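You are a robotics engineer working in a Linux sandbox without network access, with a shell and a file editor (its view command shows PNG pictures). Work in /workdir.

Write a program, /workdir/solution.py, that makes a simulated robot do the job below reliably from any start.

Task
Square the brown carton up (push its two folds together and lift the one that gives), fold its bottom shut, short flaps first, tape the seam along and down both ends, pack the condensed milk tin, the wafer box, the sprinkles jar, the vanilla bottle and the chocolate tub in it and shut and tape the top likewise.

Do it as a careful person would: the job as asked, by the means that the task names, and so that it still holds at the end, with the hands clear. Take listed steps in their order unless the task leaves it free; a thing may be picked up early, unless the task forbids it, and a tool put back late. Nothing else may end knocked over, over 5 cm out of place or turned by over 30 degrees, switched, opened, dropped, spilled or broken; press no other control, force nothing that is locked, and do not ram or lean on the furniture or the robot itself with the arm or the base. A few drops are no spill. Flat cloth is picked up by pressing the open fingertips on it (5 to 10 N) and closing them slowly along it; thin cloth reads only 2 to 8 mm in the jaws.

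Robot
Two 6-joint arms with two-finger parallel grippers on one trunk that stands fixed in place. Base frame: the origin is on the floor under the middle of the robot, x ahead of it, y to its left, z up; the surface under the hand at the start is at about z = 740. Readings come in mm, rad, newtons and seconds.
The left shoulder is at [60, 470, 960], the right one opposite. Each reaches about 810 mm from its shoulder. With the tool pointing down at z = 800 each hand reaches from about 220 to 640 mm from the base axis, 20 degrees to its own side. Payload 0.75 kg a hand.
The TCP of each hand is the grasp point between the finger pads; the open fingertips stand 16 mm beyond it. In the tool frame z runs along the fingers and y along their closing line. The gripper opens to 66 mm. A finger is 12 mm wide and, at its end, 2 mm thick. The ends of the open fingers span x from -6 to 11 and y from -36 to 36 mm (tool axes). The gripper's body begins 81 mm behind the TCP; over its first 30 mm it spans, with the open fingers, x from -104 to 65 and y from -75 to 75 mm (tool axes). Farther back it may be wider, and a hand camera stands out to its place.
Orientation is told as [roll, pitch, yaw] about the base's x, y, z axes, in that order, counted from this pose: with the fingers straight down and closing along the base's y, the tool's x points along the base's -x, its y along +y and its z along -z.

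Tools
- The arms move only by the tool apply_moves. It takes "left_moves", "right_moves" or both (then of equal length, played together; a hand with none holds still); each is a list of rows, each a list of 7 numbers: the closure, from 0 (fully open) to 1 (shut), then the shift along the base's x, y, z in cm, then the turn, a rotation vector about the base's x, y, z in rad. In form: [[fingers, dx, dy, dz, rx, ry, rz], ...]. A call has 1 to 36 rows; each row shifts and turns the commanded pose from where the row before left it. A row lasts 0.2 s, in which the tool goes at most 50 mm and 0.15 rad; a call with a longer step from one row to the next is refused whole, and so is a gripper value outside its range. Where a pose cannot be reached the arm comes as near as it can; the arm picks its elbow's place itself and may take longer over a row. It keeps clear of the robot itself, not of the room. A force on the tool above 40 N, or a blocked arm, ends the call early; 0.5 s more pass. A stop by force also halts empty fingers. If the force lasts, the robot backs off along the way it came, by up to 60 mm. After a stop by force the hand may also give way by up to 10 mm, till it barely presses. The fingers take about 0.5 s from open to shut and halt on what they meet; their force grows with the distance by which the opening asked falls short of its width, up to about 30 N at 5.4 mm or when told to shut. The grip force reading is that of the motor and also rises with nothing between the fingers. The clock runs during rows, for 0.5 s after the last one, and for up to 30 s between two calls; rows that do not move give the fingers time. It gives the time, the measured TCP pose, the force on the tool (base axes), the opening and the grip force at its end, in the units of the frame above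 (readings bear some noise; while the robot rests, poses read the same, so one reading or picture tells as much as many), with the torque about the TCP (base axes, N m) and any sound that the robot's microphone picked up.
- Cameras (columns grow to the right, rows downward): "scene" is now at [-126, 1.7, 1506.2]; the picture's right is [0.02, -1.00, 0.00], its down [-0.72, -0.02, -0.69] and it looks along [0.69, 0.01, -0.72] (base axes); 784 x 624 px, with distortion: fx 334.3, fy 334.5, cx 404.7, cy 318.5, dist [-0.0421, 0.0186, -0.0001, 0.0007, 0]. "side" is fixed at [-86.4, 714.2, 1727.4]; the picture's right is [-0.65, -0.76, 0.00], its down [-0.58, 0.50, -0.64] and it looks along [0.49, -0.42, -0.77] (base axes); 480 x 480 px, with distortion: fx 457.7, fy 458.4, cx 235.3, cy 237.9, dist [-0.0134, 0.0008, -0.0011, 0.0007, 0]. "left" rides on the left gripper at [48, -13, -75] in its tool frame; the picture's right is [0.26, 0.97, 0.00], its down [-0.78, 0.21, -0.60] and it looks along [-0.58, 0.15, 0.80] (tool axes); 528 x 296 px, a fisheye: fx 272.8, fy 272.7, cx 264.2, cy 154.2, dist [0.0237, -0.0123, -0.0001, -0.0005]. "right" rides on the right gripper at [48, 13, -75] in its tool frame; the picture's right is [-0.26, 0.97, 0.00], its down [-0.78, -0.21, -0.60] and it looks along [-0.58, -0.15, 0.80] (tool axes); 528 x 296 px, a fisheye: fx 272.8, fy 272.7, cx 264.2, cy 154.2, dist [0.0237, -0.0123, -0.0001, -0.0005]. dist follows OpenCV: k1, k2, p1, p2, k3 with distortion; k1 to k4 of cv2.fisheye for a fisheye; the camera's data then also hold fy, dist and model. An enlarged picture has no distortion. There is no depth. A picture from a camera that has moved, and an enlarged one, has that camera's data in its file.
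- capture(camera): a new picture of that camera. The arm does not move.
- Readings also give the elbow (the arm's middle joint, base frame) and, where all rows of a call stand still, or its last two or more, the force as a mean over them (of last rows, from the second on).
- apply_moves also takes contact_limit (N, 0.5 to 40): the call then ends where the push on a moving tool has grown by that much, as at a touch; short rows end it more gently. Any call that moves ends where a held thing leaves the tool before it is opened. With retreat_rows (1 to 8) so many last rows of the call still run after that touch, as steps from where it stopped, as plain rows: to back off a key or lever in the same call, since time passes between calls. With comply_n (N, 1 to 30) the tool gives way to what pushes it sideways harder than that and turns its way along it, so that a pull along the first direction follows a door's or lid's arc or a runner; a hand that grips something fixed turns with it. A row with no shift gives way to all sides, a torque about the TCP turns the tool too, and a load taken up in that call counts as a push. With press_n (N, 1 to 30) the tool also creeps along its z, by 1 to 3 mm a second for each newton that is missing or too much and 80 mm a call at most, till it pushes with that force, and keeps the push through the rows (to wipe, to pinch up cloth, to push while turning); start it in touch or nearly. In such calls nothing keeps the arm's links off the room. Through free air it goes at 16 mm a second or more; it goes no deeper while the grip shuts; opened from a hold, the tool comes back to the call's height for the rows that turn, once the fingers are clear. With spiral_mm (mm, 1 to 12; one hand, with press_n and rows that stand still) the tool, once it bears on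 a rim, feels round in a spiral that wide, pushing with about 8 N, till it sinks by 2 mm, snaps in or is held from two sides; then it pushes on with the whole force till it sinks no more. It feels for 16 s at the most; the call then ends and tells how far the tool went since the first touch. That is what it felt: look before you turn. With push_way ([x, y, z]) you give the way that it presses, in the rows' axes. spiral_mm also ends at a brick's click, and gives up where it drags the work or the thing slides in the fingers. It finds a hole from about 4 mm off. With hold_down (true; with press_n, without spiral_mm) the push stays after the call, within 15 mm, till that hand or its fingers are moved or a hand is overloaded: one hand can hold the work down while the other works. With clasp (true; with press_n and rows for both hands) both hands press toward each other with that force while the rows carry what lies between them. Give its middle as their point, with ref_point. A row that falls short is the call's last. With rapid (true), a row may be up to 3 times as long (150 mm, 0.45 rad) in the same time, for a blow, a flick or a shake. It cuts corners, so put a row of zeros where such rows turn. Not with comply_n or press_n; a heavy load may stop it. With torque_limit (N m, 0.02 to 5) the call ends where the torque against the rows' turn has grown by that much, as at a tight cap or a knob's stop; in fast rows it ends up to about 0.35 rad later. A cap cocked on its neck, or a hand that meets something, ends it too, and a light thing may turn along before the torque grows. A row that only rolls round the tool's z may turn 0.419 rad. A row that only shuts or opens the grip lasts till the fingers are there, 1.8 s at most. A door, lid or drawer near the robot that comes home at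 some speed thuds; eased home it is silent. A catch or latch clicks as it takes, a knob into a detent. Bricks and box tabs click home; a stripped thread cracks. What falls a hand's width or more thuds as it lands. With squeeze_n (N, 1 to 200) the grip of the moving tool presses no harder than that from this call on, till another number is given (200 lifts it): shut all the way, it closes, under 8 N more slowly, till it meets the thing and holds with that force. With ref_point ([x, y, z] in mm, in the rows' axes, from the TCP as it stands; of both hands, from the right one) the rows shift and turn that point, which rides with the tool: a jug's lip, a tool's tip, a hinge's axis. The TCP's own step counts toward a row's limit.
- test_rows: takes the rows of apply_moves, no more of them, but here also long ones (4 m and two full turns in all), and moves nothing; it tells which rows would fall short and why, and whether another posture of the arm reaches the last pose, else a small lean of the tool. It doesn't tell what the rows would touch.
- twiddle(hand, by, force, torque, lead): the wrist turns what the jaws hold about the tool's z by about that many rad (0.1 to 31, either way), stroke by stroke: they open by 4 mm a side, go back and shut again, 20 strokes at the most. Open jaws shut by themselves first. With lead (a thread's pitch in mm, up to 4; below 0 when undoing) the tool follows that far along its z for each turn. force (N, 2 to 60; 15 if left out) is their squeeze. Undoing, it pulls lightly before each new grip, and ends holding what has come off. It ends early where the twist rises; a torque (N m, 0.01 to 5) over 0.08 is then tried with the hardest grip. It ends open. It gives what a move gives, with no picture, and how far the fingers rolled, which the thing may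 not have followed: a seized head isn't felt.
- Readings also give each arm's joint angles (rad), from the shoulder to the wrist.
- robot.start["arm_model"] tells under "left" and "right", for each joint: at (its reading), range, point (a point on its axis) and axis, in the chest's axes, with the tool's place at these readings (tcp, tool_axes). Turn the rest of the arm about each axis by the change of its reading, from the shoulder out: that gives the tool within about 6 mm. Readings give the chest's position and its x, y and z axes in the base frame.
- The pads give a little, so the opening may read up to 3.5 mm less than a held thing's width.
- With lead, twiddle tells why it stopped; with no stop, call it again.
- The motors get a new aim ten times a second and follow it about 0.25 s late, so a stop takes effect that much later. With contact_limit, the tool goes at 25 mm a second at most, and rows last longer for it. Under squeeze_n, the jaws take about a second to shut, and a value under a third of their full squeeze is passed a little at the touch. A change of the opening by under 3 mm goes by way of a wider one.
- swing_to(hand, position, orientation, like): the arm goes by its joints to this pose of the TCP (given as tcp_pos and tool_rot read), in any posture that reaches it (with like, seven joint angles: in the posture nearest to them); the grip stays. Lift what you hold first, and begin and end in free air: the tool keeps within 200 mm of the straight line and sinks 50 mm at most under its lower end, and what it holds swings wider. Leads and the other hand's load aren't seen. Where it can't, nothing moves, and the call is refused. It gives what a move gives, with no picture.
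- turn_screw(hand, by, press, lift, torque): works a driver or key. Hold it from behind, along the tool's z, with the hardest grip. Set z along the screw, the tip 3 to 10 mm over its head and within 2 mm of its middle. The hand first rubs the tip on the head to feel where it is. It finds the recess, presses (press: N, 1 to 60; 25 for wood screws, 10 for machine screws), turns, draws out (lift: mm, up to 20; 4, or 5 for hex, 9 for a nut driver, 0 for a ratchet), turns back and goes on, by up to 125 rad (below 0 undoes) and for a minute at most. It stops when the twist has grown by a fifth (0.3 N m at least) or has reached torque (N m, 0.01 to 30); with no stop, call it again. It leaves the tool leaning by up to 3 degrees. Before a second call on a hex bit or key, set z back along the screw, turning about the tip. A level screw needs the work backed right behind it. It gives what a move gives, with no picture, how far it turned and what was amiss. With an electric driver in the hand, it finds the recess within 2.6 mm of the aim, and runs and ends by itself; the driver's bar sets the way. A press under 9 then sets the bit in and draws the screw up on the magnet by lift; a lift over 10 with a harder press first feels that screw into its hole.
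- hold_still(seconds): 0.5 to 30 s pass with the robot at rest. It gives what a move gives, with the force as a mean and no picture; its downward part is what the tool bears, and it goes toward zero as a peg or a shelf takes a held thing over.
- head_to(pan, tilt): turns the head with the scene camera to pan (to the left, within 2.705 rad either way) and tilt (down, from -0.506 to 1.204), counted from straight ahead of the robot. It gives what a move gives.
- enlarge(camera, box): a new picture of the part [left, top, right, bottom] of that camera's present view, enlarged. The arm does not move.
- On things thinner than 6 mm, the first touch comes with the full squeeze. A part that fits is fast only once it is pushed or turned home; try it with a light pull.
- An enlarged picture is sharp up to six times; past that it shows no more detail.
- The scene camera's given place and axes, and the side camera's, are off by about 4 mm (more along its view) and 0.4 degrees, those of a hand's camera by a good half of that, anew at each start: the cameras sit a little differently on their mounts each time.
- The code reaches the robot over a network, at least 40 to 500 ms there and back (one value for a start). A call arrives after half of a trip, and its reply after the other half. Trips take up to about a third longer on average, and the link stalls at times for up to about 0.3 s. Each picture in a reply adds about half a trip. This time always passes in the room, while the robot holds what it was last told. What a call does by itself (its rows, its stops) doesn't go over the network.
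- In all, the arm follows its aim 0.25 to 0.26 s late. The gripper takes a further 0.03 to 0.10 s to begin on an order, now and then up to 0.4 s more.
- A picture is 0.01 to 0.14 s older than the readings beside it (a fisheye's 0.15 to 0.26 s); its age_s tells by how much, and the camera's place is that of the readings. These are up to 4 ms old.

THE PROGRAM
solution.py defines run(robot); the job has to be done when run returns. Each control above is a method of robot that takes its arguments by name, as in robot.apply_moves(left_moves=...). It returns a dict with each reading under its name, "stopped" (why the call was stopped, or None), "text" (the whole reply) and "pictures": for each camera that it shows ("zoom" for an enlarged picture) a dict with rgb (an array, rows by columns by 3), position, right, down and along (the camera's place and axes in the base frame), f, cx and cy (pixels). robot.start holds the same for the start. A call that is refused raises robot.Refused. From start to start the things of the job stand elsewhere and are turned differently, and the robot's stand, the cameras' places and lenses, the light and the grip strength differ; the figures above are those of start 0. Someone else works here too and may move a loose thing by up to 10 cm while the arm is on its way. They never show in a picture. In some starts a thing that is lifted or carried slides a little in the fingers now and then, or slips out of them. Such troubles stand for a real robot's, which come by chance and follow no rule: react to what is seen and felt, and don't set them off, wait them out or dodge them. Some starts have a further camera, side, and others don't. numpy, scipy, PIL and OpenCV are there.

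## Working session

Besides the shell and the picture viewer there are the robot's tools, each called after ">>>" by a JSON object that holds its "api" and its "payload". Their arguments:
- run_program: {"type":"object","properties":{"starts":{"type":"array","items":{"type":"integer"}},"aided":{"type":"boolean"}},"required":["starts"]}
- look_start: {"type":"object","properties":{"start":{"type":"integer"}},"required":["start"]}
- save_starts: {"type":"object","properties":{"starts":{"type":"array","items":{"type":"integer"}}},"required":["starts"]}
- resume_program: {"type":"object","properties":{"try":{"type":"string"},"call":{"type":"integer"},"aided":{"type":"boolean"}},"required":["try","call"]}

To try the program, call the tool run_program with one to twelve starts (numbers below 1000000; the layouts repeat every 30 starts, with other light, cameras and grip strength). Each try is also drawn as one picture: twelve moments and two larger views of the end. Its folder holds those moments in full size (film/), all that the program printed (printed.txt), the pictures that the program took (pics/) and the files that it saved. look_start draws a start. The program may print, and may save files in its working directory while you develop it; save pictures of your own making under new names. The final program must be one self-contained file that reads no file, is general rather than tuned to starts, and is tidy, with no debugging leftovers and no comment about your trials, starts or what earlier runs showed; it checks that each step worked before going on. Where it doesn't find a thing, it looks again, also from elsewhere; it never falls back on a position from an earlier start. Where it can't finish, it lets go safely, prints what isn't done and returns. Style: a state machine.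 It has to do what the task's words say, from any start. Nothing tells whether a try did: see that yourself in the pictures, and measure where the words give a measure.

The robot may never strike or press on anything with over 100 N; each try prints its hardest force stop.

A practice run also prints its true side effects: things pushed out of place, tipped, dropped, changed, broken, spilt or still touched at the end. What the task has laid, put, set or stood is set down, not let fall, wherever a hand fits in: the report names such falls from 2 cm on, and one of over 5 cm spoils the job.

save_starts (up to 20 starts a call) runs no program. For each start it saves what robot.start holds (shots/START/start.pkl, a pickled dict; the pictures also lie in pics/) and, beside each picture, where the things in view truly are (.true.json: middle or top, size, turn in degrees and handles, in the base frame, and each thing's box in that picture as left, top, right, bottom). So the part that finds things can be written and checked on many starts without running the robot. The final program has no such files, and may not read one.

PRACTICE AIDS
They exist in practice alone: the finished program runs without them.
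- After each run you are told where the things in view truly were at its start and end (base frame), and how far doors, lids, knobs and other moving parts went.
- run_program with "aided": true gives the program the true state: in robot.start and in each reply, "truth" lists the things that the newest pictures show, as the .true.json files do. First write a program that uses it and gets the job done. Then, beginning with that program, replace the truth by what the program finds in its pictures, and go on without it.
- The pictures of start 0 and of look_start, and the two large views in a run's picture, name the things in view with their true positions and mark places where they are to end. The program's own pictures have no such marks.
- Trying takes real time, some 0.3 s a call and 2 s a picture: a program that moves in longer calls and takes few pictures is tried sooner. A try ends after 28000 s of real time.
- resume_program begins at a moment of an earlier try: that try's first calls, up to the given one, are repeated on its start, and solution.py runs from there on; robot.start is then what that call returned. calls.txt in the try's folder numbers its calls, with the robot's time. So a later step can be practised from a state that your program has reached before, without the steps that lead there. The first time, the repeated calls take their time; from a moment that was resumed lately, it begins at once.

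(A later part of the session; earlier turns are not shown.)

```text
truly, at the start (base frame, mm): brown carton middle [389.0, -147.0, 742.0], turned -89.0 degrees; condensed milk tin middle [464.0, 3.0, 773.0], turned 177.0 degrees; brown carton inside top [339.0, -147.0, 818.0], turned -89.0 degrees; wafer box middle [468.0, 92.0, 780.0], turned 89.0 degrees; sprinkles jar middle [312.0, 128.0, 777.0], turned 81.0 degrees; vanilla bottle middle [383.0, 61.0, 781.0], turned 45.0 degrees; chocolate tub middle [532.0, 10.0, 767.0], turned -4.0 degrees; coil spring middle [423.0, 176.0, 762.0], turned -90.0 degrees; avocado wedge middle [332.0, 206.0, 756.0], turned -84.0 degrees; crank paddle middle [460.0, 256.0, 800.0], turned 0.0 degrees; lock knob middle [477.0, 176.0, 761.0], turned -90.0 degrees; blue tasting dish middle [332.0, 235.0, 744.0], turned -90.0 degrees; avocado cube middle [332.0, 264.0, 756.0], turned -96.0 degrees; oak peg board middle [450.0, 228.0, 757.0], turned -90.0 degrees; brown carton left bottom flap middle [298.0, -123.0, 748.0], turned to 0.0 degrees (shut 90.0, open 0.0); brown carton front bottom flap middle [295.0, -148.0, 742.0], turned to 0.0 degrees (shut 90.0, open 0.0)
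truly, at the end (base frame, mm): brown carton middle [450.0, -115.0, 797.0], turned -47.0 degrees; condensed milk tin middle [341.0, -174.0, 780.0], turned 170.0 degrees; brown carton inside top [394.0, -168.0, 748.0], turned -47.0 degrees; wafer box middle [405.0, -221.0, 787.0], turned 43.0 degrees; sprinkles jar middle [450.0, -169.0, 785.0], turned 39.0 degrees; vanilla bottle middle [345.0, -117.0, 788.0], turned 158.0 degrees; chocolate tub middle [392.0, -127.0, 774.0], turned -101.0 degrees; push pop lid middle [311.0, -636.0, 749.0], turned -90.0 degrees; yellow pudding basin middle [465.0, 410.0, 776.0], turned -90.0 degrees; avocado cube middle [332.0, 264.0, 756.0], turned -96.0 degrees; push pop lid middle [398.0, -636.0, 749.0], turned -90.0 degrees; push pop tube middle [319.0, -722.0, 777.0], turned -90.0 degrees; crank paddle middle [460.0, 256.0, 800.0], turned 0.0 degrees; green tape gun middle [467.0, -505.0, 769.0], turned -5.0 degrees; blue tasting dish middle [332.0, 235.0, 744.0], turned -90.0 degrees; push pop tube middle [401.0, -722.0, 777.0], turned -90.0 degrees
truly, parts that move: brown carton left bottom flap turns from 90 (shut) to 0 (open) degrees: 0 at the start, 0 to 100.1 on the way, 89.7 at the end; brown carton front bottom flap turns from 90 (shut) to 0 (open) degrees: 0 at the start, -3.7 to 90.4 on the way, 90 at the end; brown carton left wall turns from 90 (shut) to 0 (open) degrees: 2 at the start, 2 to 93.9 on the way, 87.4 at the end; brown carton back bottom flap turns from 90 (shut) to 0 (open) degrees: 0 at the start, -10.7 to 90.6 on the way, 90 at the end; brown carton back wall turns from 90 (shut) to 0 (open) degrees: 178 at the start, 86.1 to 178 on the way, 92.6 at the end; brown carton right bottom flap turns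 from 90 (shut) to 0 (open) degrees: -0 at the start, -0 to 100.2 on the way, 89.7 at the end; brown carton left top flap turns from 90 (shut) to 0 (open) degrees: 0 at the start, -62.2 to 100 on the way, 90 at the end; brown carton front top flap turns from 90 (shut) to 0 (open) degrees: 0 at the start, -60.5 to 90.6 on the way, 90.3 at the end

start 136: the program ran to its end; ended at 1315 s after 640 calls; force stops 0; side effects: none; picture: runs/088_start136/film.png
truly, at the start (base frame, mm): condensed milk tin middle [388.0, 13.0, 773.0], turned 82.0 degrees; brown carton inside top [353.0, -160.0, 818.0], turned -81.0 degrees; wafer box middle [638.0, 132.0, 780.0], turned 78.0 degrees; sprinkles jar middle [294.0, 65.0, 777.0], turned -129.0 degrees; vanilla bottle middle [563.0, 168.0, 781.0], turned -71.0 degrees; chocolate tub middle [500.0, 53.0, 767.0], turned 146.0 degrees; brown carton left bottom flap middle [309.0, -141.0, 748.0], turned to 0.0 degrees (shut 90.0, open 0.0); brown carton front bottom flap middle [309.0, -167.0, 742.0], turned to 0.0 degrees (shut 90.0, open 0.0); brown carton left wall middle [398.0, -127.0, 748.0], turned to 2.0 degrees (shut 90.0, open 0.0); brown carton back bottom flap middle [333.0, -315.0, 751.0], turned to 0.0 degrees (shut 90.0, open 0.0); brown carton back wall middle [426.0, -300.0, 751.0], turned to 178.0 degrees (shut 90.0, open 0.0); brown carton left top flap middle [487.0, -112.0, 748.0], turned to 0.0 degrees (shut 90.0, open 0.0); brown carton right bottom flap middle [341.0, -339.0, 744.0], turned to -0.0 degrees (shut 90.0, open 0.0); brown carton front top flap middle [495.0, -137.0, 742.0], turned to 0.0 degrees (shut 90.0, open 0.0); brown carton right wall middle [430.0,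 -325.0, 744.0], turned to 2.0 degrees (shut 90.0, open 0.0); brown carton back top flap middle [519.0, -285.0, 751.0], turned to 0.0 degrees (shut 90.0, open 0.0)
truly, at the end (base frame, mm): brown carton middle [455.0, -130.0, 797.0], turned -50.0 degrees; condensed milk tin middle [347.0, -182.0, 780.0], turned -164.0 degrees; brown carton inside top [396.0, -179.0, 748.0], turned -50.0 degrees; wafer box middle [402.0, -239.0, 787.0], turned 48.0 degrees; sprinkles jar middle [454.0, -182.0, 785.0], turned -179.0 degrees; vanilla bottle middle [350.0, -126.0, 788.0], turned -46.0 degrees; chocolate tub middle [394.0, -137.0, 774.0], turned 110.0 degrees; push pop lid middle [311.0, -636.0, 749.0], turned -90.0 degrees; green tape gun middle [423.0, -488.0, 769.0], turned 5.0 degrees; yellow pudding basin middle [465.0, 410.0, 776.0], turned -90.0 degrees; avocado cube middle [332.0, 264.0, 756.0], turned -96.0 degrees; push pop lid middle [398.0, -636.0, 749.0], turned -90.0 degrees; push pop tube middle [319.0, -722.0, 777.0], turned -90.0 degrees; crank paddle middle [460.0, 256.0, 800.0], turned 0.0 degrees; push pop tube middle [401.0, -722.0, 777.0], turned -90.0 degrees; blue tasting dish middle [332.0, 235.0, 744.0], turned -90.0 degrees
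truly, parts that move: brown carton left bottom flap turns from 90 (shut) to 0 (open) degrees: 0 at the start, 0 to 100.7 on the way, 89.7 at the end; brown carton front bottom flap turns from 90 (shut) to 0 (open) degrees: 0 at the start, -3.8 to 90.3 on the way, 90 at the end; brown carton left wall turns from 90 (shut) to 0 (open) degrees: 2 at the start, 2 to 94.4 on the way, 87.4 at the end; brown carton back bottom flap turns from 90 (shut) to 0 (open) degrees: 0 at the start, -10.7 to 90.6 on the way, 90 at the end; brown carton back wall turns from 90 (shut) to 0 (open) degrees: 178 at the start, 85.6 to 178 on the way, 92.6 at the end; brown carton left top flap turns from 90 (shut) to 0 (open) degrees: 0 at the start, -61.4 to 101.4 on the way, 90 at the end; brown carton right bottom flap turns from 90 (shut) to 0 (open) degrees: -0 at the start, -0 to 100.9 on the way, 89.7 at the end; brown carton front top flap turns from 90 (shut) to 0 (open) degrees: 0 at the start, -59.3 to 90.6 on the way, 90.3 at the end

start 137: the program ran to its end; ended at 1000 s after 510 calls; force stops 0; side effects: none; picture: runs/088_start137/film.png
truly, at the start (base frame, mm): brown carton middle [370.0, -145.0, 742.0], turned -89.0 degrees; condensed milk tin middle [461.0, 12.0, 773.0], turned -84.0 degrees; brown carton inside top [321.0, -146.0, 818.0], turned -89.0 degrees; wafer box middle [567.0, 154.0, 780.0], turned 56.0 degrees; sprinkles jar middle [320.0, 12.0, 777.0], turned 3.0 degrees; vanilla bottle middle [521.0, 77.0, 781.0], turned 102.0 degrees; chocolate tub middle [370.0, 81.0, 767.0], turned 178.0 degrees; brown carton left wall middle [370.0, -120.0, 748.0], turned to 2.0 degrees (shut 90.0, open 0.0); brown carton back wall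 middle [373.0, -295.0, 751.0], turned to 178.0 degrees (shut 90.0, open 0.0); brown carton left top flap middle [460.0, -118.0, 748.0], turned to 0.0 degrees (shut 90.0, open 0.0); brown carton left bottom flap middle [280.0, -122.0, 748.0], turned to 0.0 degrees (shut 90.0, open 0.0); brown carton front top flap middle [464.0, -143.0, 742.0], turned to 0.0 degrees (shut 90.0, open 0.0); brown carton front bottom flap middle [276.0, -147.0, 742.0], turned to 0.0 degrees (shut 90.0, open 0.0); brown carton back top flap middle [467.0, -293.0, 751.0], turned to 0.0 degrees (shut 90.0, open 0.0); brown carton back bottom flap middle [280.0, -297.0, 751.0], turned to 0.0 degrees (shut 90.0, open 0.0); yellow pudding basin middle [465.0, 410.0, 776.0], turned -90.0 degrees
truly, at the end (base frame, mm): brown carton middle [448.0, -101.0, 797.0], turned -46.0 degrees; condensed milk tin middle [336.0, -165.0, 780.0], turned 86.0 degrees; brown carton inside top [393.0, -154.0, 748.0], turned -46.0 degrees; wafer box middle [403.0, -209.0, 787.0], turned -136.0 degrees; sprinkles jar middle [448.0, -156.0, 785.0], turned 22.0 degrees; vanilla bottle middle [345.0, -103.0, 788.0], turned -109.0 degrees; chocolate tub middle [390.0, -109.0, 774.0], turned -169.0 degrees; push pop lid middle [311.0, -636.0, 749.0], turned -90.0 degrees; yellow pudding basin middle [465.0, 410.0, 776.0], turned -90.0 degrees; avocado cube middle [332.0, 264.0, 756.0], turned -96.0 degrees; push pop lid middle [398.0, -636.0, 749.0], turned -90.0 degrees; push pop tube middle [319.0, -722.0, 777.0], turned -90.0 degrees; green tape gun middle [464.0, -499.0, 769.0], turned 7.0 degrees; crank paddle middle [460.0, 256.0, 800.0], turned 0.0 degrees; push pop tube middle [401.0, -722.0, 777.0],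 turned -90.0 degrees; blue tasting dish middle [332.0, 235.0, 744.0], turned -90.0 degrees
truly, parts that move: brown carton left wall turns from 90 (shut) to 0 (open) degrees: 2 at the start, 2 to 93.9 on the way, 87.4 at the end; brown carton back wall turns from 90 (shut) to 0 (open) degrees: 178 at the start, 86.1 to 178 on the way, 92.6 at the end; brown carton left top flap turns from 90 (shut) to 0 (open) degrees: 0 at the start, -61.7 to 100 on the way, 90 at the end; brown carton left bottom flap turns from 90 (shut) to 0 (open) degrees: 0 at the start, 0 to 100.6 on the way, 89.7 at the end; brown carton front top flap turns from 90 (shut) to 0 (open) degrees: 0 at the start, -60.1 to 90.6 on the way, 90.3 at the end; brown carton front bottom flap turns from 90 (shut) to 0 (open) degrees: 0 at the start, -3.7 to 90.3 on the way, 90 at the end; brown carton back top flap turns from 90 (shut) to 0 (open) degrees: 0 at the start, -62.6 to 90.3 on the way, 90.2 at the end; brown carton back bottom flap turns from 90 (shut) to 0 (open) degrees: 0 at the start, -10 to 90.3 on the way, 90 at the end

start 138: the program ran to its end; ended at 1000 s after 518 calls; force stops 0; side effects: none; picture: runs/088_start138/film.png
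truly, at the start (base frame, mm): brown carton middle [442.0, -80.0, 742.0], turned -78.0 degrees; condensed milk tin middle [451.0, 136.0, 773.0], turned 98.0 degrees; brown carton inside top [394.0, -91.0, 818.0], turned -78.0 degrees; wafer box middle [593.0, 21.0, 780.0], turned 95.0 degrees; sprinkles jar middle [558.0, 134.0, 777.0], turned -91.0 degrees; vanilla bottle middle [294.0, 21.0, 781.0], turned -22.0 degrees; chocolate tub middle [594.0, 235.0, 767.0], turned 118.0 degrees; coil spring middle [423.0, 276.0, 762.0], turned -90.0 degrees; avocado wedge middle [332.0, 306.0, 756.0], turned -84.0 degrees; brown carton left bottom flap middle [349.0, -74.0, 748.0], turned to 0.0 degrees (shut 90.0, open 0.0); brown carton back bottom flap middle [381.0, -246.0, 751.0], turned to 0.0 degrees (shut 90.0, open 0.0); brown carton front bottom flap middle [350.0, -100.0, 742.0], turned to 0.0 degrees (shut 90.0, open 0.0); lock knob middle [477.0, 276.0, 761.0], turned -90.0 degrees; brown carton right bottom flap middle [390.0, -270.0, 744.0], turned to -0.0 degrees (shut 90.0, open 0.0); brown carton left wall middle [437.0, -56.0, 748.0], turned to 2.0 degrees (shut 90.0, open 0.0); blue tasting dish middle [332.0, 335.0, 744.0], turned -90.0 degrees
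truly, at the end (base frame, mm): brown carton middle [457.0, -109.0, 797.0], turned -46.0 degrees; condensed milk tin middle [351.0, -170.0, 780.0], turned -58.0 degrees; brown carton inside top [402.0, -162.0, 748.0], turned -46.0 degrees; wafer box middle [415.0, -216.0, 787.0], turned 39.0 degrees; sprinkles jar middle [462.0, -164.0, 785.0], turned 147.0 degrees; vanilla bottle middle [354.0, -116.0, 788.0], turned 81.0 degrees; chocolate tub middle [400.0, -118.0, 774.0], turned 122.0 degrees; push pop tube middle [319.0, -622.0, 777.0], turned -90.0 degrees; push pop lid middle [311.0, -536.0, 749.0], turned -90.0 degrees; avocado cube middle [332.0, 364.0, 756.0], turned -96.0 degrees; push pop tube middle [401.0, -622.0, 777.0], turned -90.0 degrees; push pop lid middle [398.0, -536.0, 749.0], turned -90.0 degrees; crank paddle middle [460.0, 356.0, 800.0], turned 0.0 degrees; avocado wedge middle [332.0, 306.0, 756.0], turned -84.0 degrees; plunger middle [330.0, -741.0, 780.0], turned -90.0 degrees; blue tasting dish middle [332.0, 335.0, 744.0], turned -90.0 degrees
truly, parts that move: brown carton left bottom flap turns from 90 (shut) to 0 (open) degrees: 0 at the start, 0 to 101 on the way, 89.7 at the end; brown carton back bottom flap turns from 90 (shut) to 0 (open) degrees: 0 at the start, -10.7 to 90.6 on the way, 90 at the end; brown carton front bottom flap turns from 90 (shut) to 0 (open) degrees: 0 at the start, -3.8 to 90.4 on the way, 90 at the end; brown carton right bottom flap turns from 90 (shut) to 0 (open) degrees: -0 at the start, -0.1 to 101.9 on the way, 89.7 at the end; brown carton left wall turns from 90 (shut) to 0 (open) degrees: 2 at the start, 2 to 93.5 on the way, 87.4 at the end; brown carton left top flap turns from 90 (shut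) to 0 (open) degrees: 0 at the start, -61.3 to 100.6 on the way, 89.8 at the end; brown carton front top flap turns from 90 (shut) to 0 (open) degrees: 0 at the start, -59.6 to 90.6 on the way, 90.1 at the end; brown carton back wall turns from 90 (shut) to 0 (open) degrees: 178 at the start, 86.5 to 178 on the way, 92.6 at the end

start 139: the program ran to its end; ended at 1019 s after 503 calls; force stops 0; side effects: none; picture: runs/088_start139/film.png
truly, at the start (base frame, mm): condensed milk tin middle [300.0, -136.0, 773.0], turned -108.0 degrees; brown carton inside top [478.0, -133.0, 818.0], turned -94.0 degrees; wafer box middle [549.0, 106.0, 780.0], turned -98.0 degrees; sprinkles jar middle [563.0, 31.0, 777.0], turned -90.0 degrees; vanilla bottle middle [492.0, 27.0, 781.0], turned -98.0 degrees; chocolate tub middle [432.0, 53.0, 767.0], turned 0.0 degrees; avocado wedge middle [332.0, 206.0, 756.0], turned -84.0 degrees; coil spring middle [423.0, 176.0, 762.0], turned -90.0 degrees; blue tasting dish middle [332.0, 235.0, 744.0], turned -90.0 degrees; avocado cube middle [332.0, 264.0, 756.0], turned -96.0 degrees; brown carton left bottom flap middle [439.0, -105.0, 748.0], turned to 0.0 degrees (shut 90.0, open 0.0); brown carton back bottom flap middle [424.0, -280.0, 751.0], turned to 0.0 degrees (shut 90.0, open 0.0); brown carton front bottom flap middle [434.0, -130.0, 742.0], turned to 0.0 degrees (shut 90.0, open 0.0); lock knob middle [477.0, 176.0, 761.0], turned -90.0 degrees; crank paddle middle [460.0, 256.0, 800.0], turned 0.0 degrees; brown carton right bottom flap middle [426.0, -305.0, 744.0], turned to -0.0 degrees (shut 90.0, open 0.0)
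truly, at the end (base frame, mm): brown carton middle [454.0, -106.0, 797.0], turned -44.0 degrees; condensed milk tin middle [352.0, -169.0, 780.0], turned 72.0 degrees; brown carton inside top [400.0, -161.0, 748.0], turned -44.0 degrees; wafer box middle [414.0, -212.0, 787.0], turned -134.0 degrees; sprinkles jar middle [457.0, -157.0, 785.0], turned -134.0 degrees; vanilla bottle middle [350.0, -114.0, 788.0], turned 75.0 degrees; chocolate tub middle [393.0, -114.0, 774.0], turned 12.0 degrees; push pop lid middle [311.0, -636.0, 749.0], turned -90.0 degrees; yellow pudding basin middle [465.0, 410.0, 776.0], turned -90.0 degrees; avocado cube middle [332.0, 264.0, 756.0], turned -96.0 degrees; push pop lid middle [398.0, -636.0, 749.0], turned -90.0 degrees; push pop tube middle [319.0, -722.0, 777.0], turned -90.0 degrees; green tape gun middle [459.0, -484.0, 769.0], turned -11.0 degrees; crank paddle middle [460.0, 256.0, 800.0], turned 0.0 degrees; push pop tube middle [401.0, -722.0, 777.0], turned -90.0 degrees; blue tasting dish middle [332.0, 235.0, 744.0], turned -90.0 degrees
truly, parts that move: brown carton left bottom flap turns from 90 (shut) to 0 (open) degrees: 0 at the start, 0 to 100.6 on the way, 89.7 at the end; brown carton back bottom flap turns from 90 (shut) to 0 (open) degrees: 0 at the start, -10.3 to 90.6 on the way, 90 at the end; brown carton front bottom flap turns from 90 (shut) to 0 (open) degrees: 0 at the start, -3.3 to 90.3 on the way, 90 at the end; brown carton right bottom flap turns from 90 (shut) to 0 (open) degrees: -0 at the start, -0.2 to 100.8 on the way, 89.7 at the end; brown carton left wall turns from 90 (shut) to 0 (open) degrees: 2 at the start, 2 to 94.3 on the way, 87.4 at the end; brown carton left top flap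 turns from 90 (shut) to 0 (open) degrees: 0 at the start, -62.5 to 100.4 on the way, 90 at the end; brown carton back wall turns from 90 (shut) to 0 (open) degrees: 178 at the start, 85.7 to 178 on the way, 92.6 at the end; brown carton right wall turns from 90 (shut) to 0 (open) degrees: 2 at the start, 2 to 94.3 on the way, 87.4 at the end

start 140: the program ran to its end; ended at 1318 s after 540 calls; force stops 0; side effects: none; picture: runs/088_start140/film.png
truly, at the start (base frame, mm): brown carton middle [429.0, -98.0, 742.0], turned -68.0 degrees; condensed milk tin middle [439.0, 65.0, 773.0], turned -158.0 degrees; brown carton inside top [383.0, -117.0, 818.0], turned -68.0 degrees; wafer box middle [642.0, 196.0, 780.0], turned -112.0 degrees; sprinkles jar middle [335.0, 125.0, 777.0], turned 74.0 degrees; vanilla bottle middle [445.0, 135.0, 781.0], turned -6.0 degrees; chocolate tub middle [612.0, 91.0, 767.0], turned 61.0 degrees; brown carton left bottom flap middle [336.0, -108.0, 748.0], turned to 0.0 degrees (shut 90.0, open 0.0); brown carton front bottom flap middle [342.0, -133.0, 742.0], turned to 0.0 degrees (shut 90.0, open 0.0); brown carton left wall middle [420.0, -75.0, 748.0], turned to 2.0 degrees (shut 90.0, open 0.0); brown carton back bottom flap middle [398.0, -272.0, 751.0], turned to 0.0 degrees (shut 90.0, open 0.0); brown carton back wall middle [485.0, -237.0, 751.0], turned to 178.0 degrees (shut 90.0, open 0.0); brown carton left top flap middle [503.0, -41.0, 748.0], turned to 0.0 degrees (shut 90.0, open 0.0); brown carton front top flap middle [516.0, -63.0, 742.0], turned to 0.0 degrees (shut 90.0, open 0.0); brown carton back top flap middle [572.0, -202.0, 751.0], turned to 0.0 degrees (shut 90.0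, open 0.0); green tape gun middle [472.0, -440.0, 769.0], turned 11.0 degrees
truly, at the end (base frame, mm): brown carton middle [453.0, -103.0, 797.0], turned -47.0 degrees; condensed milk tin middle [347.0, -159.0, 780.0], turned -7.0 degrees; brown carton inside top [397.0, -155.0, 748.0], turned -47.0 degrees; wafer box middle [409.0, -205.0, 787.0], turned 43.0 degrees; sprinkles jar middle [453.0, -156.0, 785.0], turned 92.0 degrees; vanilla bottle middle [350.0, -107.0, 788.0], turned 56.0 degrees; chocolate tub middle [395.0, -112.0, 774.0], turned -17.0 degrees; push pop lid middle [361.0, -586.0, 749.0], turned -90.0 degrees; push pop tube middle [369.0, -672.0, 777.0], turned -90.0 degrees; avocado cube middle [382.0, 314.0, 756.0], turned -96.0 degrees; push pop lid middle [448.0, -586.0, 749.0], turned -90.0 degrees; blue tasting dish middle [382.0, 285.0, 744.0], turned -90.0 degrees; avocado wedge middle [382.0, 256.0, 756.0], turned -84.0 degrees; push pop tube middle [451.0, -672.0, 777.0], turned -90.0 degrees; crank paddle middle [510.0, 306.0, 800.0], turned 0.0 degrees; yellow pudding basin middle [515.0, 460.0, 776.0], turned -90.0 degrees
truly, parts that move: brown carton left bottom flap turns from 90 (shut) to 0 (open) degrees: 0 at the start, 0 to 99.8 on the way, 89.7 at the end; brown carton front bottom flap turns from 90 (shut) to 0 (open) degrees: 0 at the start, -3.6 to 90.3 on the way, 90 at the end; brown carton left wall turns from 90 (shut) to 0 (open) degrees: 2 at the start, 2 to 94 on the way, 87.4 at the end; brown carton back bottom flap turns from 90 (shut) to 0 (open) degrees: 0 at the start, -10.3 to 90.6 on the way, 90 at the end; brown carton back wall turns from 90 (shut) to 0 (open) degrees: 178 at the start, 86 to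 178 on the way, 92.6 at the end; brown carton left top flap turns from 90 (shut) to 0 (open) degrees: 0 at the start, -61.2 to 99.2 on the way, 90 at the end; brown carton front top flap turns from 90 (shut) to 0 (open) degrees: 0 at the start, -60.5 to 90.5 on the way, 90.3 at the end; brown carton back top flap turns from 90 (shut) to 0 (open) degrees: 0 at the start, -61.3 to 90.3 on the way, 90.2 at the end

start 141: the program ran to its end; ended at 1053 s after 507 calls; force stops 0; side effects: none; picture: runs/088_start141/film.png
truly, at the start (base frame, mm): brown carton middle [423.0, -122.0, 742.0], turned -86.0 degrees; condensed milk tin middle [477.0, 153.0, 773.0], turned -90.0 degrees; brown carton inside top [373.0, -125.0, 818.0], turned -86.0 degrees; wafer box middle [461.0, 61.0, 780.0], turned 92.0 degrees; sprinkles jar middle [373.0, 154.0, 777.0], turned 175.0 degrees; vanilla bottle middle [226.0, 118.0, 781.0], turned -165.0 degrees; chocolate tub middle [595.0, 195.0, 767.0], turned -138.0 degrees; coil spring middle [373.0, 226.0, 762.0], turned -90.0 degrees; crank paddle middle [410.0, 306.0, 800.0], turned 0.0 degrees; avocado wedge middle [282.0, 256.0, 756.0], turned -84.0 degrees; lock knob middle [427.0, 226.0, 761.0], turned -90.0 degrees; brown carton left bottom flap middle [331.0, -103.0, 748.0], turned to 0.0 degrees (shut 90.0, open 0.0); brown carton front bottom flap middle [329.0, -128.0, 742.0], turned to 0.0 degrees (shut 90.0, open 0.0); blue tasting dish middle [282.0, 285.0, 744.0], turned -90.0 degrees; avocado cube middle [282.0, 314.0, 756.0], turned -96.0 degrees; oak peg board middle [400.0, 278.0, 757.0], turned -90.0 degrees
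truly, at the end (base frame, mm): brown carton middle [452.0, -106.0, 797.0], turned -48.0 degrees; condensed milk tin middle [340.0, -164.0, 780.0], turned 178.0 degrees; brown carton inside top [395.0, -157.0, 748.0], turned -48.0 degrees; wafer box middle [404.0, -209.0, 787.0], turned -139.0 degrees; sprinkles jar middle [451.0, -163.0, 785.0], turned 133.0 degrees; vanilla bottle middle [346.0, -103.0, 788.0], turned 142.0 degrees; chocolate tub middle [390.0, -116.0, 774.0], turned -71.0 degrees; push pop lid middle [261.0, -586.0, 749.0], turned -90.0 degrees; crank paddle middle [410.0, 306.0, 800.0], turned 0.0 degrees; yellow pudding basin middle [415.0, 460.0, 776.0], turned -90.0 degrees; avocado cube middle [282.0, 314.0, 756.0], turned -96.0 degrees; push pop lid middle [348.0, -586.0, 749.0], turned -90.0 degrees; push pop tube middle [269.0, -672.0, 777.0], turned -90.0 degrees; push pop tube middle [351.0, -672.0, 777.0], turned -90.0 degrees; green tape gun middle [419.0, -460.0, 769.0], turned 6.0 degrees; blue tasting dish middle [282.0, 285.0, 744.0], turned -90.0 degrees
truly, parts that move: brown carton left bottom flap turns from 90 (shut) to 0 (open) degrees: 0 at the start, 0 to 100.3 on the way, 89.7 at the end; brown carton front bottom flap turns from 90 (shut) to 0 (open) degrees: 0 at the start, -3.6 to 90.4 on the way, 90 at the end; brown carton back bottom flap turns from 90 (shut) to 0 (open) degrees: 0 at the start, -10 to 90.6 on the way, 90 at the end; brown carton left wall turns from 90 (shut) to 0 (open) degrees: 2 at the start, 2 to 93.3 on the way, 87.4 at the end; brown carton right bottom flap turns from 90 (shut) to 0 (open) degrees: -0 at the start, -0.6 to 100.5 on the way, 89.7 at the end; brown carton back wall turns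 from 90 (shut) to 0 (open) degrees: 178 at the start, 86.7 to 178 on the way, 92.6 at the end; brown carton left top flap turns from 90 (shut) to 0 (open) degrees: 0 at the start, -61.3 to 99.4 on the way, 90 at the end; brown carton front top flap turns from 90 (shut) to 0 (open) degrees: 0 at the start, -59.6 to 90.5 on the way, 90.3 at the end

start 142: the program ran to its end; ended at 1194 s after 522 calls; force stops 0; side effects: none; picture: runs/088_start142/film.png
truly, at the start (base frame, mm): condensed milk tin middle [306.0, 109.0, 773.0], turned -150.0 degrees; brown carton inside top [377.0, -26.0, 818.0], turned -89.0 degrees; wafer box middle [624.0, 133.0, 780.0], turned -1.0 degrees; sprinkles jar middle [394.0, 113.0, 777.0], turned 3.0 degrees; vanilla bottle middle [611.0, 220.0, 781.0], turned -56.0 degrees; chocolate tub middle [501.0, 183.0, 767.0], turned 113.0 degrees; brown carton left bottom flap middle [336.0, -2.0, 748.0], turned to 0.0 degrees (shut 90.0, open 0.0); brown carton front bottom flap middle [333.0, -27.0, 742.0], turned to 0.0 degrees (shut 90.0, open 0.0); brown carton back bottom flap middle [335.0, -177.0, 751.0], turned to 0.0 degrees (shut 90.0, open 0.0); brown carton left wall middle [426.0, 0.0, 748.0], turned to 2.0 degrees (shut 90.0, open 0.0); brown carton right bottom flap middle [339.0, -202.0, 744.0], turned to -0.0 degrees (shut 90.0, open 0.0); brown carton back wall middle [429.0, -175.0, 751.0], turned to 178.0 degrees (shut 90.0, open 0.0); brown carton right wall middle [429.0, -201.0, 744.0], turned to 2.0 degrees (shut 90.0, open 0.0); yellow pudding basin middle [465.0, 510.0, 776.0], turned -90.0 degrees; brown carton left top flap middle [516.0, 1.0, 748.0], turned to 0.0 degrees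 (shut 90.0, open 0.0); brown carton front top flap middle [521.0, -24.0, 742.0], turned to 0.0 degrees (shut 90.0, open 0.0)
truly, at the end (base frame, mm): brown carton middle [454.0, -69.0, 797.0], turned -48.0 degrees; condensed milk tin middle [346.0, -129.0, 780.0], turned -33.0 degrees; brown carton inside top [397.0, -121.0, 748.0], turned -48.0 degrees; wafer box middle [409.0, -175.0, 787.0], turned -133.0 degrees; sprinkles jar middle [454.0, -124.0, 785.0], turned -44.0 degrees; vanilla bottle middle [353.0, -70.0, 788.0], turned -28.0 degrees; chocolate tub middle [399.0, -78.0, 774.0], turned 77.0 degrees; push pop tube middle [319.0, -622.0, 777.0], turned -90.0 degrees; push pop lid middle [311.0, -536.0, 749.0], turned -90.0 degrees; avocado cube middle [332.0, 364.0, 756.0], turned -96.0 degrees; crank paddle middle [460.0, 356.0, 800.0], turned 0.0 degrees; push pop tube middle [401.0, -622.0, 777.0], turned -90.0 degrees; push pop lid middle [398.0, -536.0, 749.0], turned -90.0 degrees; avocado wedge middle [332.0, 306.0, 756.0], turned -84.0 degrees; blue tasting dish middle [332.0, 335.0, 744.0], turned -90.0 degrees; plunger middle [330.0, -741.0, 780.0], turned -90.0 degrees
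truly, parts that move: brown carton left bottom flap turns from 90 (shut) to 0 (open) degrees: 0 at the start, 0 to 99.8 on the way, 89.7 at the end; brown carton front bottom flap turns from 90 (shut) to 0 (open) degrees: 0 at the start, -3.6 to 90.3 on the way, 90 at the end; brown carton back bottom flap turns from 90 (shut) to 0 (open) degrees: 0 at the start, -10 to 90.3 on the way, 90 at the end; brown carton left wall turns from 90 (shut) to 0 (open) degrees: 2 at the start, 2 to 93.8 on the way, 87.4 at the end; brown carton right bottom flap turns from 90 (shut) to 0 (open) degrees: -0 at the start, -0 to 100.2 on the way, 89.7 at the end; brown carton back wall turns from 90 (shut) to 0 (open) degrees: 178 at the start, 86.2 to 178 on the way, 92.6 at the end; brown carton right wall turns from 90 (shut) to 0 (open) degrees: 2 at the start, 2 to 93.8 on the way, 87.4 at the end; brown carton left top flap turns from 90 (shut) to 0 (open) degrees: 0 at the start, -61.6 to 99.8 on the way, 90 at the end

start 143: the program ran to its end; ended at 1278 s after 619 calls; force stops 0; side effects: none; picture: runs/088_start143/film.png
truly, at the start (base frame, mm): brown carton middle [468.0, -213.0, 742.0], turned -91.0 degrees; condensed milk tin middle [301.0, 0.0, 773.0], turned 147.0 degrees; brown carton inside top [419.0, -212.0, 818.0], turned -91.0 degrees; wafer box middle [489.0, -50.0, 780.0], turned 91.0 degrees; sprinkles jar middle [418.0, -38.0, 777.0], turned 132.0 degrees; vanilla bottle middle [398.0, 63.0, 781.0], turned -62.0 degrees; chocolate tub middle [552.0, 76.0, 767.0], turned 143.0 degrees; coil spring middle [373.0, 126.0, 762.0], turned -90.0 degrees; lock knob middle [427.0, 126.0, 761.0], turned -90.0 degrees; crank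 paddle middle [410.0, 206.0, 800.0], turned 0.0 degrees; avocado wedge middle [282.0, 156.0, 756.0], turned -84.0 degrees; oak peg board middle [400.0, 178.0, 757.0], turned -90.0 degrees; blue tasting dish middle [282.0, 185.0, 744.0], turned -90.0 degrees; avocado cube middle [282.0, 214.0, 756.0], turned -96.0 degrees; brown carton back bottom flap middle [373.0, -362.0, 751.0], turned to 0.0 degrees (shut 90.0, open 0.0); brown carton left bottom flap middle [379.0, -187.0, 748.0], turned to 0.0 degrees (shut 90.0, open 0.0)
truly, at the end (base frame, mm): brown carton middle [453.0, -113.0, 797.0], turned -47.0 degrees; condensed milk tin middle [339.0, -174.0, 780.0], turned -67.0 degrees; brown carton inside top [396.0, -165.0, 748.0], turned -47.0 degrees; wafer box middle [407.0, -215.0, 787.0], turned 38.0 degrees; sprinkles jar middle [454.0, -167.0, 785.0], turned -10.0 degrees; vanilla bottle middle [346.0, -113.0, 788.0], turned 117.0 degrees; chocolate tub middle [393.0, -125.0, 774.0], turned 71.0 degrees; yellow pudding basin middle [415.0, 360.0, 776.0], turned -90.0 degrees; green tape gun middle [411.0, -568.0, 769.0], turned -1.0 degrees; push pop lid middle [261.0, -686.0, 749.0], turned -90.0 degrees; push pop lid middle [348.0, -686.0, 749.0], turned -90.0 degrees; crank paddle middle [410.0, 206.0, 800.0], turned 0.0 degrees; avocado cube middle [282.0, 214.0, 756.0], turned -96.0 degrees; push pop tube middle [269.0, -772.0, 777.0], turned -90.0 degrees; push pop lid middle [435.0, -686.0, 749.0], turned -90.0 degrees; push pop tube middle [351.0, -772.0, 777.0], turned -90.0 degrees
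truly, parts that move: brown carton back bottom flap turns from 90 (shut) to 0 (open) degrees: 0 at the start, -10.3 to 90.6 on the way, 90 at the end; brown carton left bottom flap turns from 90 (shut) to 0 (open) degrees: 0 at the start, 0 to 100.1 on the way, 89.7 at the end; brown carton front bottom flap turns from 90 (shut) to 0 (open) degrees: 0 at the start, -3.7 to 90.4 on the way, 90 at the end; brown carton back wall turns from 90 (shut) to 0 (open) degrees: 178 at the start, 85.7 to 178 on the way, 92.6 at the end; brown carton right bottom flap turns from 90 (shut) to 0 (open) degrees: -0 at the start, -0.4 to 100.2 on the way, 89.7 at the end; brown carton left wall turns from 90 (shut) to 0 (open) degrees: 2 at the start, 2 to 94.3 on the way, 87.4 at the end; brown carton right wall turns from 90 (shut) to 0 (open) degrees: 2 at the start, 2 to 94.3 on the way, 87.4 at the end; brown carton back top flap turns from 90 (shut) to 0 (open) degrees: 0 at the start, -61.4 to 90.3 on the way, 90.2 at the end
```

```bash
cd /workdir; dev/pr 88 'TROUBLE|FAIL|why|finish|centre|tape seen -?0\.[012]|right_gun|fetch' | sed -E 's/ (tin|box|jar|bottle|tub)\[[^]]*\]t0//g' | cut -c1-170; grep -h crease_back runs/088_*/printed.txt | cut -c1-100
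```

```text
== 132
50 finish t1340 C[405 -130 797] y-48 th92 f[90 90 90 90]
== 133
 tape seen -0.02 [47 -1 0 0 -1] 1.0
 tape seen -0.02 [47 5 -1 -1 0] 1.0
59 finish t1381 C[399 -135 797] y-46 th93 f[90 90 90 90]
== 134
 tape seen 0.00 [53 54 53 29 0] 1.0
56 finish t1404 C[409 -170 797] y-49 th93 f[90 90 90 90]
== 135
 TROUBLE pack the sprinkles jar is not where it was
51 finish t1054 C[396 -170 797] y-46 th92 f[90 90 90 90]
== 136
 tape seen 0.00 [54 52 53 49 0] 1.0
55 centre t1184 C[398 -179 797] y-50 th93 f[90 90 90 90]
62 finish t1315 C[398 -182 797] y-50 th93 f[90 90 90 90]
== 137
48 finish t1000 C[395 -157 797] y-45 th92 f[90 90 90 90]
== 138
50 finish t1000 C[404 -165 797] y-45 th92 f[90 90 90 90]
== 139
49 finish t1019 C[402 -163 797] y-44 th92 f[90 90 90 90]
== 140
55 finish t1318 C[399 -158 797] y-49 th94 f[90 90 90 90]
== 141
48 finish t1053 C[397 -159 797] y-49 th93 f[90 90 90 90]
== 142
 TROUBLE pack the chocolate tub is not where it was
52 finish t1194 C[399 -122 797] y-47 th92 f[90 90 90 90]
== 143
 take left vanilla bottle 0 [ 1.4 -0.7] held 0.17 [-3.3 1.7] why the commanded pose is now the measured one
 TROUBLE pack stopped in row 9 (left hand): the held thing left the tool; the commanded pose is now the measured o bottle@[6 -62 87]t0
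57 finish t1278 C[400 -169 797] y-46 th93 f[90 90 90 90]
13 crease_back_flap t346 C[401 -141 871] y-46 th87 f[101 101 29 -1] box[-1 -6 0]t0
11 crease_back_flap t255 C[384 -129 871] y-50 th87 f[100 101 30 -2]
13 crease_back_flap t364 C[401 -180 871] y-47 th87 f[100 100 30 -2]
13 crease_back_flap t321 C[394 -183 871] y-49 th87 f[100 100 30 -2]
13 crease_back_flap t296 C[397 -179 871] y-48 th87 f[100 100 30 -1] tin[-2 4 0]t0
13 crease_back_flap t291 C[394 -178 871] y-47 th87 f[100 100 30 -2]
15 crease_back_flap t304 C[396 -174 871] y-47 th87 f[100 101 30 -2] box[0 5 0]t0
12 crease_back_flap t288 C[402 -177 871] y-47 th87 f[100 100 30 -2]
18 crease_back_flap t353 C[403 -178 871] y-46 th87 f[99 99 30 -2]
11 crease_back_flap t248 C[403 -179 871] y-48 th87 f[100 100 30 -2]
12 crease_back_flap t281 C[395 -136 871] y-46 th87 f[99 100 30 -2]
14 crease_back_flap t357 C[391 -176 871] y-48 th87 f[100 100 30 -2]
```

```bash
cd /workdir && for s in 133 134 136; do dev/pr 88 'tape' $s | grep -v check_tape | sed -E 's/ (tin|box|jar|bottle|tub)\[[^]]*\]t0//g; s/ f\[90 90 90 90\]//' | cut -c1-135; done
```

```text
== 133
 hold 0.46 [ 3. -1.7 -7.3] 54 gun@[5 -2 0] r0 r116 tape t323 C[388 -131 871] y-50 th87 gun@[4 2 0]
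 r0 r3 r4 r0 r1 r0snap17 tape_seam t363 C[389 -132 871] y-49 th87 f[90 92 90 90] gun@[7 -3 -2]
 tape seen 0.51 [51 52 53 50 51] 1.0
 tape seen 0.60 [63 61 59 65 66] 1.0
 hold 0.43 [ 6.9 8.9 -10.9] 55 gun@[5 -2 0] r0 r243 tape t1074 C[396 -125 797] y-46 th92 gun@[5 1 0]
 r0 r2 r2 r0 r1 r044 tape_seam t1114 C[396 -126 797] y-46 th93 f[90 92 90 90] gun@[7 -1 -1]
 tape seen -0.02 [47 -1 0 0 -1] 1.0
 hold 0.39 [ 9.6 18.3 -14.9] 56 gun@[4 -2 -1] r0 r249 tape t1191 C[396 -130 797] y-47 th92 gun@[5 2 -1]
 r0 r1 r2snap r0 r0 r050 tape_seam t1232 C[396 -130 797] y-47 th93 gun@[11 -1 0]
 tape seen -0.02 [47 5 -1 -1 0] 1.0
 hold 0.48 [ 5.6 -2.6 -8.5] 55 gun@[6 -2 -1] r0 r3snap55 tape t1308 C[397 -134 797] y-47 th92 gun@[5 1 -1]
 r0 r3 r3 r0 r1 r0snap56 tape_seam t1350 C[397 -134 797] y-47 th93 gun@[8 -4 -2]
 tape seen 0.47 [46 46 46 47 48] 1.0
 tape seen 0.57 [58 57 57 58 59] 1.0
== 134
 hold 0.43 [ 0.5 -2. -9.3] 55 gun@[3 -2 -1] r0 r118 tape t443 C[406 -181 871] y-47 th87 gun@[3 2 0]
 r0 r3 r4 r0 r1 r0snap19 tape_seam t486 C[406 -181 871] y-47 th87 gun@[12 -6 -1]
 tape seen 0.54 [54 55 53 56 59] 1.0
 tape seen 0.46 [46 46 47 48 54] 1.0
 hold 0.45 [ 1.6 -1.6 -12.1] 56 gun@[2 -2 -2] r0 r3snap46 tape t1188 C[408 -166 797] y-48 th93 gun@[3 2 -1]
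 r0 r3 r4 r0 r1 r0snap47 tape_seam t1232 C[408 -166 797] y-48 th93 gun@[6 -5 -2]
 tape seen 0.00 [53 54 53 29 0] 1.0
 hold 0.42 [ 0.5 -1.8 -10.3] 56 gun@[3 -2 -1] r0 r3snap52 tape t1324 C[408 -170 797] y-49 th93 gun@[3 1 0]
 r0 r3 r4 r0 r1 r0snap53 tape_seam t1368 C[408 -170 797] y-49 th93 gun@[6 -5 -1]
 tape seen 0.52 [52 53 52 53 53] 1.0
 tape seen 0.52 [52 52 55 57 57] 1.0
== 136
 hold 0.48 [-1.9 -0.9 15.6] 47 gun@[1 -1 5] r0 r218 tape t363 C[399 -180 871] y-48 th87 gun@[1 1 4]
 r0 r3 r4 r0 r1 r0snap19 tape_seam t402 C[399 -180 871] y-48 th87 gun@[4 -3 4]
 tape seen 0.53 [54 53 52 53 52] 1.0
 tape seen 0.49 [48 53 53 56 56] 1.0
 hold 0.45 [-1.5 -0.2 14.6] 47 gun@[0 -1 4] r0 r3snap51 tape t1098 C[404 -166 797] y-45 th93 gun@[0 2 3]
 r0 r3 r4 r0 r1 r0snap52 tape_seam t1138 C[404 -166 797] y-45 th93 gun@[4 -3 2]
 tape seen 0.00 [54 52 53 49 0] 1.0
 hold 0.46 [-1.7 -0.7 12.5] 48 gun@[0 -1 4] r0 r3snap58 tape t1244 C[398 -182 797] y-50 th93 gun@[2 1 4]
 r0 r3 r3 r0 r1 r0snap59 tape_seam t1284 C[398 -182 797] y-50 th93 gun@[3 -3 3]
 tape seen 0.52 [54 53 52 51 51] 1.0
 tape seen 0.52 [56 57 52 54 56] 1.0
```

```bash
cd /workdir && grep -n -A24 'def fit_held_gun' src/p3b.py; for s in 132 133 134 135 136 137 138 139 140 141 142 143; do grep tape_seam runs/088_start$s/log.txt | grep ' r:e' | awk -v s=$s 'NR%6==5{print s,$0}' | sed -E 's/ (tin|box|jar|bottle|tub)\[[^]]*\]t0//g; s/ f\[[^]]*\]//; s/tape_seam//' | cut -c1-100; done; grep -ho 'hold 0.[0-9]* \[[^]]*\] [0-9]* gun@[^]]*\] r' runs/08[68]_*/printed.txt | sed 's/[][@]/ /g' | awk '{print $4}' | sort -n | tr '\n' ' '
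```

```text
236:def fit_held_gun(sights, p, R):
237-    """How the gun sits in the hand that stands at a pose: the rating, and the roller's place in tool axes with the angle of the hold."""
238-    def poses(slips):
239-        axes = R @ Gun.hold(48).T @ Rotation.from_rotvec(slips[:, 3:] / [70, 190, 190]).as_matrix()
240-        return p + np.einsum('nij,nj->ni', axes, slips[:, :3] - Gun.HANDLE), axes
241-
242-    def rate(slips, reach):
243-        (places, axes), total = poses(slips), 0
244-        for sight in sights:
245-            eye = (sight.view.place - places.mean(0)) @ axes.mean(0)
246-            for shape in (drum(0 * Z, 12.5, 25, eye), drum(Gun.ROLL, Gun.ROLL_RADIUS, 24.5, eye)):
247-                total += sight.match_in_space(shape, places, axes, reach * sight.view.scale(places.mean(0))) / (2 * len(sights))
248-        return total
249-
250-    slips = grid(range(-20, 21, 4), [0], [0], [0], range(-60, 61, 4), range(-28, 29, 4))
251-    steps = grid(*[(-1, 0, 1)] * 6)
252-    steps[:, 4:] += steps[:, [2, 1]] * [1, -1]
253-    for reach in (4, 3, 3, 2, 2, 1, 1, 0.5):
254-        ratings = rate(slips, reach)
255-        best = slips[ratings.argmax()]
256-        slips = best + 0.7 * reach * steps
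257-    place = poses(best[None])[0]
258-    return ratings.max(), ((place[0] - p) @ R, 48 + np.degrees(best[4] / 190))
259-
260-
132 451  r:e[-6 3 3] o23 C[404 -144 871] y-46 th87 gun@[7 -3 4]
132 1297  r:e[-5 3 4] o23 C[407 -133 797] y-47 th93 gun@[5 -3 -2]
133 353  r:e[-4 3 3] o23 C[388 -131 871] y-49 th87 gun@[6 -3 -2]
133 1104  r:e[-3 1 4] o22 C[396 -126 797] y-46 th93 gun@[6 -1 0]
133 1221  r:e[-1 0 3] o22 C[396 -130 797] y-47 th93 gun@[6 1 -1]
133 1339  r:e[-3 2 5] o23 C[397 -134 797] y-47 th92 gun@[8 -3 -1]
134 475  r:e[-7 4 3] o23 C[406 -181 871] y-47 th87 gun@[12 -5 1]
134 1221  r:e[-4 3 3] o23 C[408 -166 797] y-48 th93 gun@[5 -3 -3]
134 1357  r:e[-5 3 4] o23 C[408 -170 797] y-49 th93 gun@[6 -4 -1]
135 418  r:e[-6 4 3] o22 C[399 -184 871] y-49 th87 gun@[5 0 3]
135 1016  r:e[-5 4 4] o22 C[396 -170 797] y-47 th93 gun@[4 -1 3]
136 392  r:e[-6 3 3] o23 C[399 -180 871] y-48 th87 gun@[4 -4 4]
136 1128  r:e[-5 2 2] o22 C[404 -166 797] y-45 th93 gun@[2 -3 3]
136 1274  r:e[-4 4 3] o22 C[398 -182 797] y-50 th93 gun@[2 -2 4]
137 384  r:e[-5 3 4] o22 C[399 -178 871] y-47 th87 gun@[5 -4 8]
137 961  r:e[-5 3 3] o22 C[395 -156 797] y-46 th93 gun@[4 -2 2]
138 394  r:e[-6 2 4] o23 C[400 -175 871] y-47 th87 gun@[5 -3 0]
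138 960  r:e[-4 3 4] o23 C[404 -165 797] y-46 th93 gun@[2 -1 1]
139 383  r:e[-6 3 1] o22 C[405 -178 871] y-46 th87 gun@[0 -2 3]
139 983  r:e[-6 3 2] o22 C[403 -163 797] y-44 th93 gun@[2 -2 1]
140 455  r:e[-6 4 3] o23 C[406 -179 871] y-45 th87 gun@[10 -3 -3]
140 1275  r:e[-4 3 3] o22 C[399 -158 797] y-47 th93 gun@[3 -1 -2]
141 342  r:e[-6 3 4] o22 C[409 -178 871] y-48 th87 gun@[4 -2 5]
141 1010  r:e[-4 3 5] o22 C[397 -160 797] y-48 th93 gun@[5 -1 5]
142 378  r:e[-7 3 5] o23 C[398 -137 871] y-47 th87 gun@[6 -1 -2]
142 1155  r:e[-6 3 4] o22 C[399 -123 797] y-48 th93 gun@[5 -1 -1]
143 458  r:e[-5 3 3] o23 C[396 -176 871] y-48 th87 gun@[8 -2 -2]
143 1236  r:e[-6 2 4] o23 C[399 -168 797] y-47 th93 gun@[4 -2 -1]
-4.3 -3.5 -2.6 -2.3 -2. -1.8 -1.7 -1.6 -1.5 -1.4 -1.4 -1.3 -1.2 -1. -1. -0.9 -0.8 -0.7 -0.7 -0.7 -0.7 -0.7 -0.7 -0.6 -0.4 -0.3 -0.2 -0.1 -0. 0. 0. 0. 0. 0. 0.4 0.5 1.1 1.5 2.1 3.4 8.9 18.3 
```

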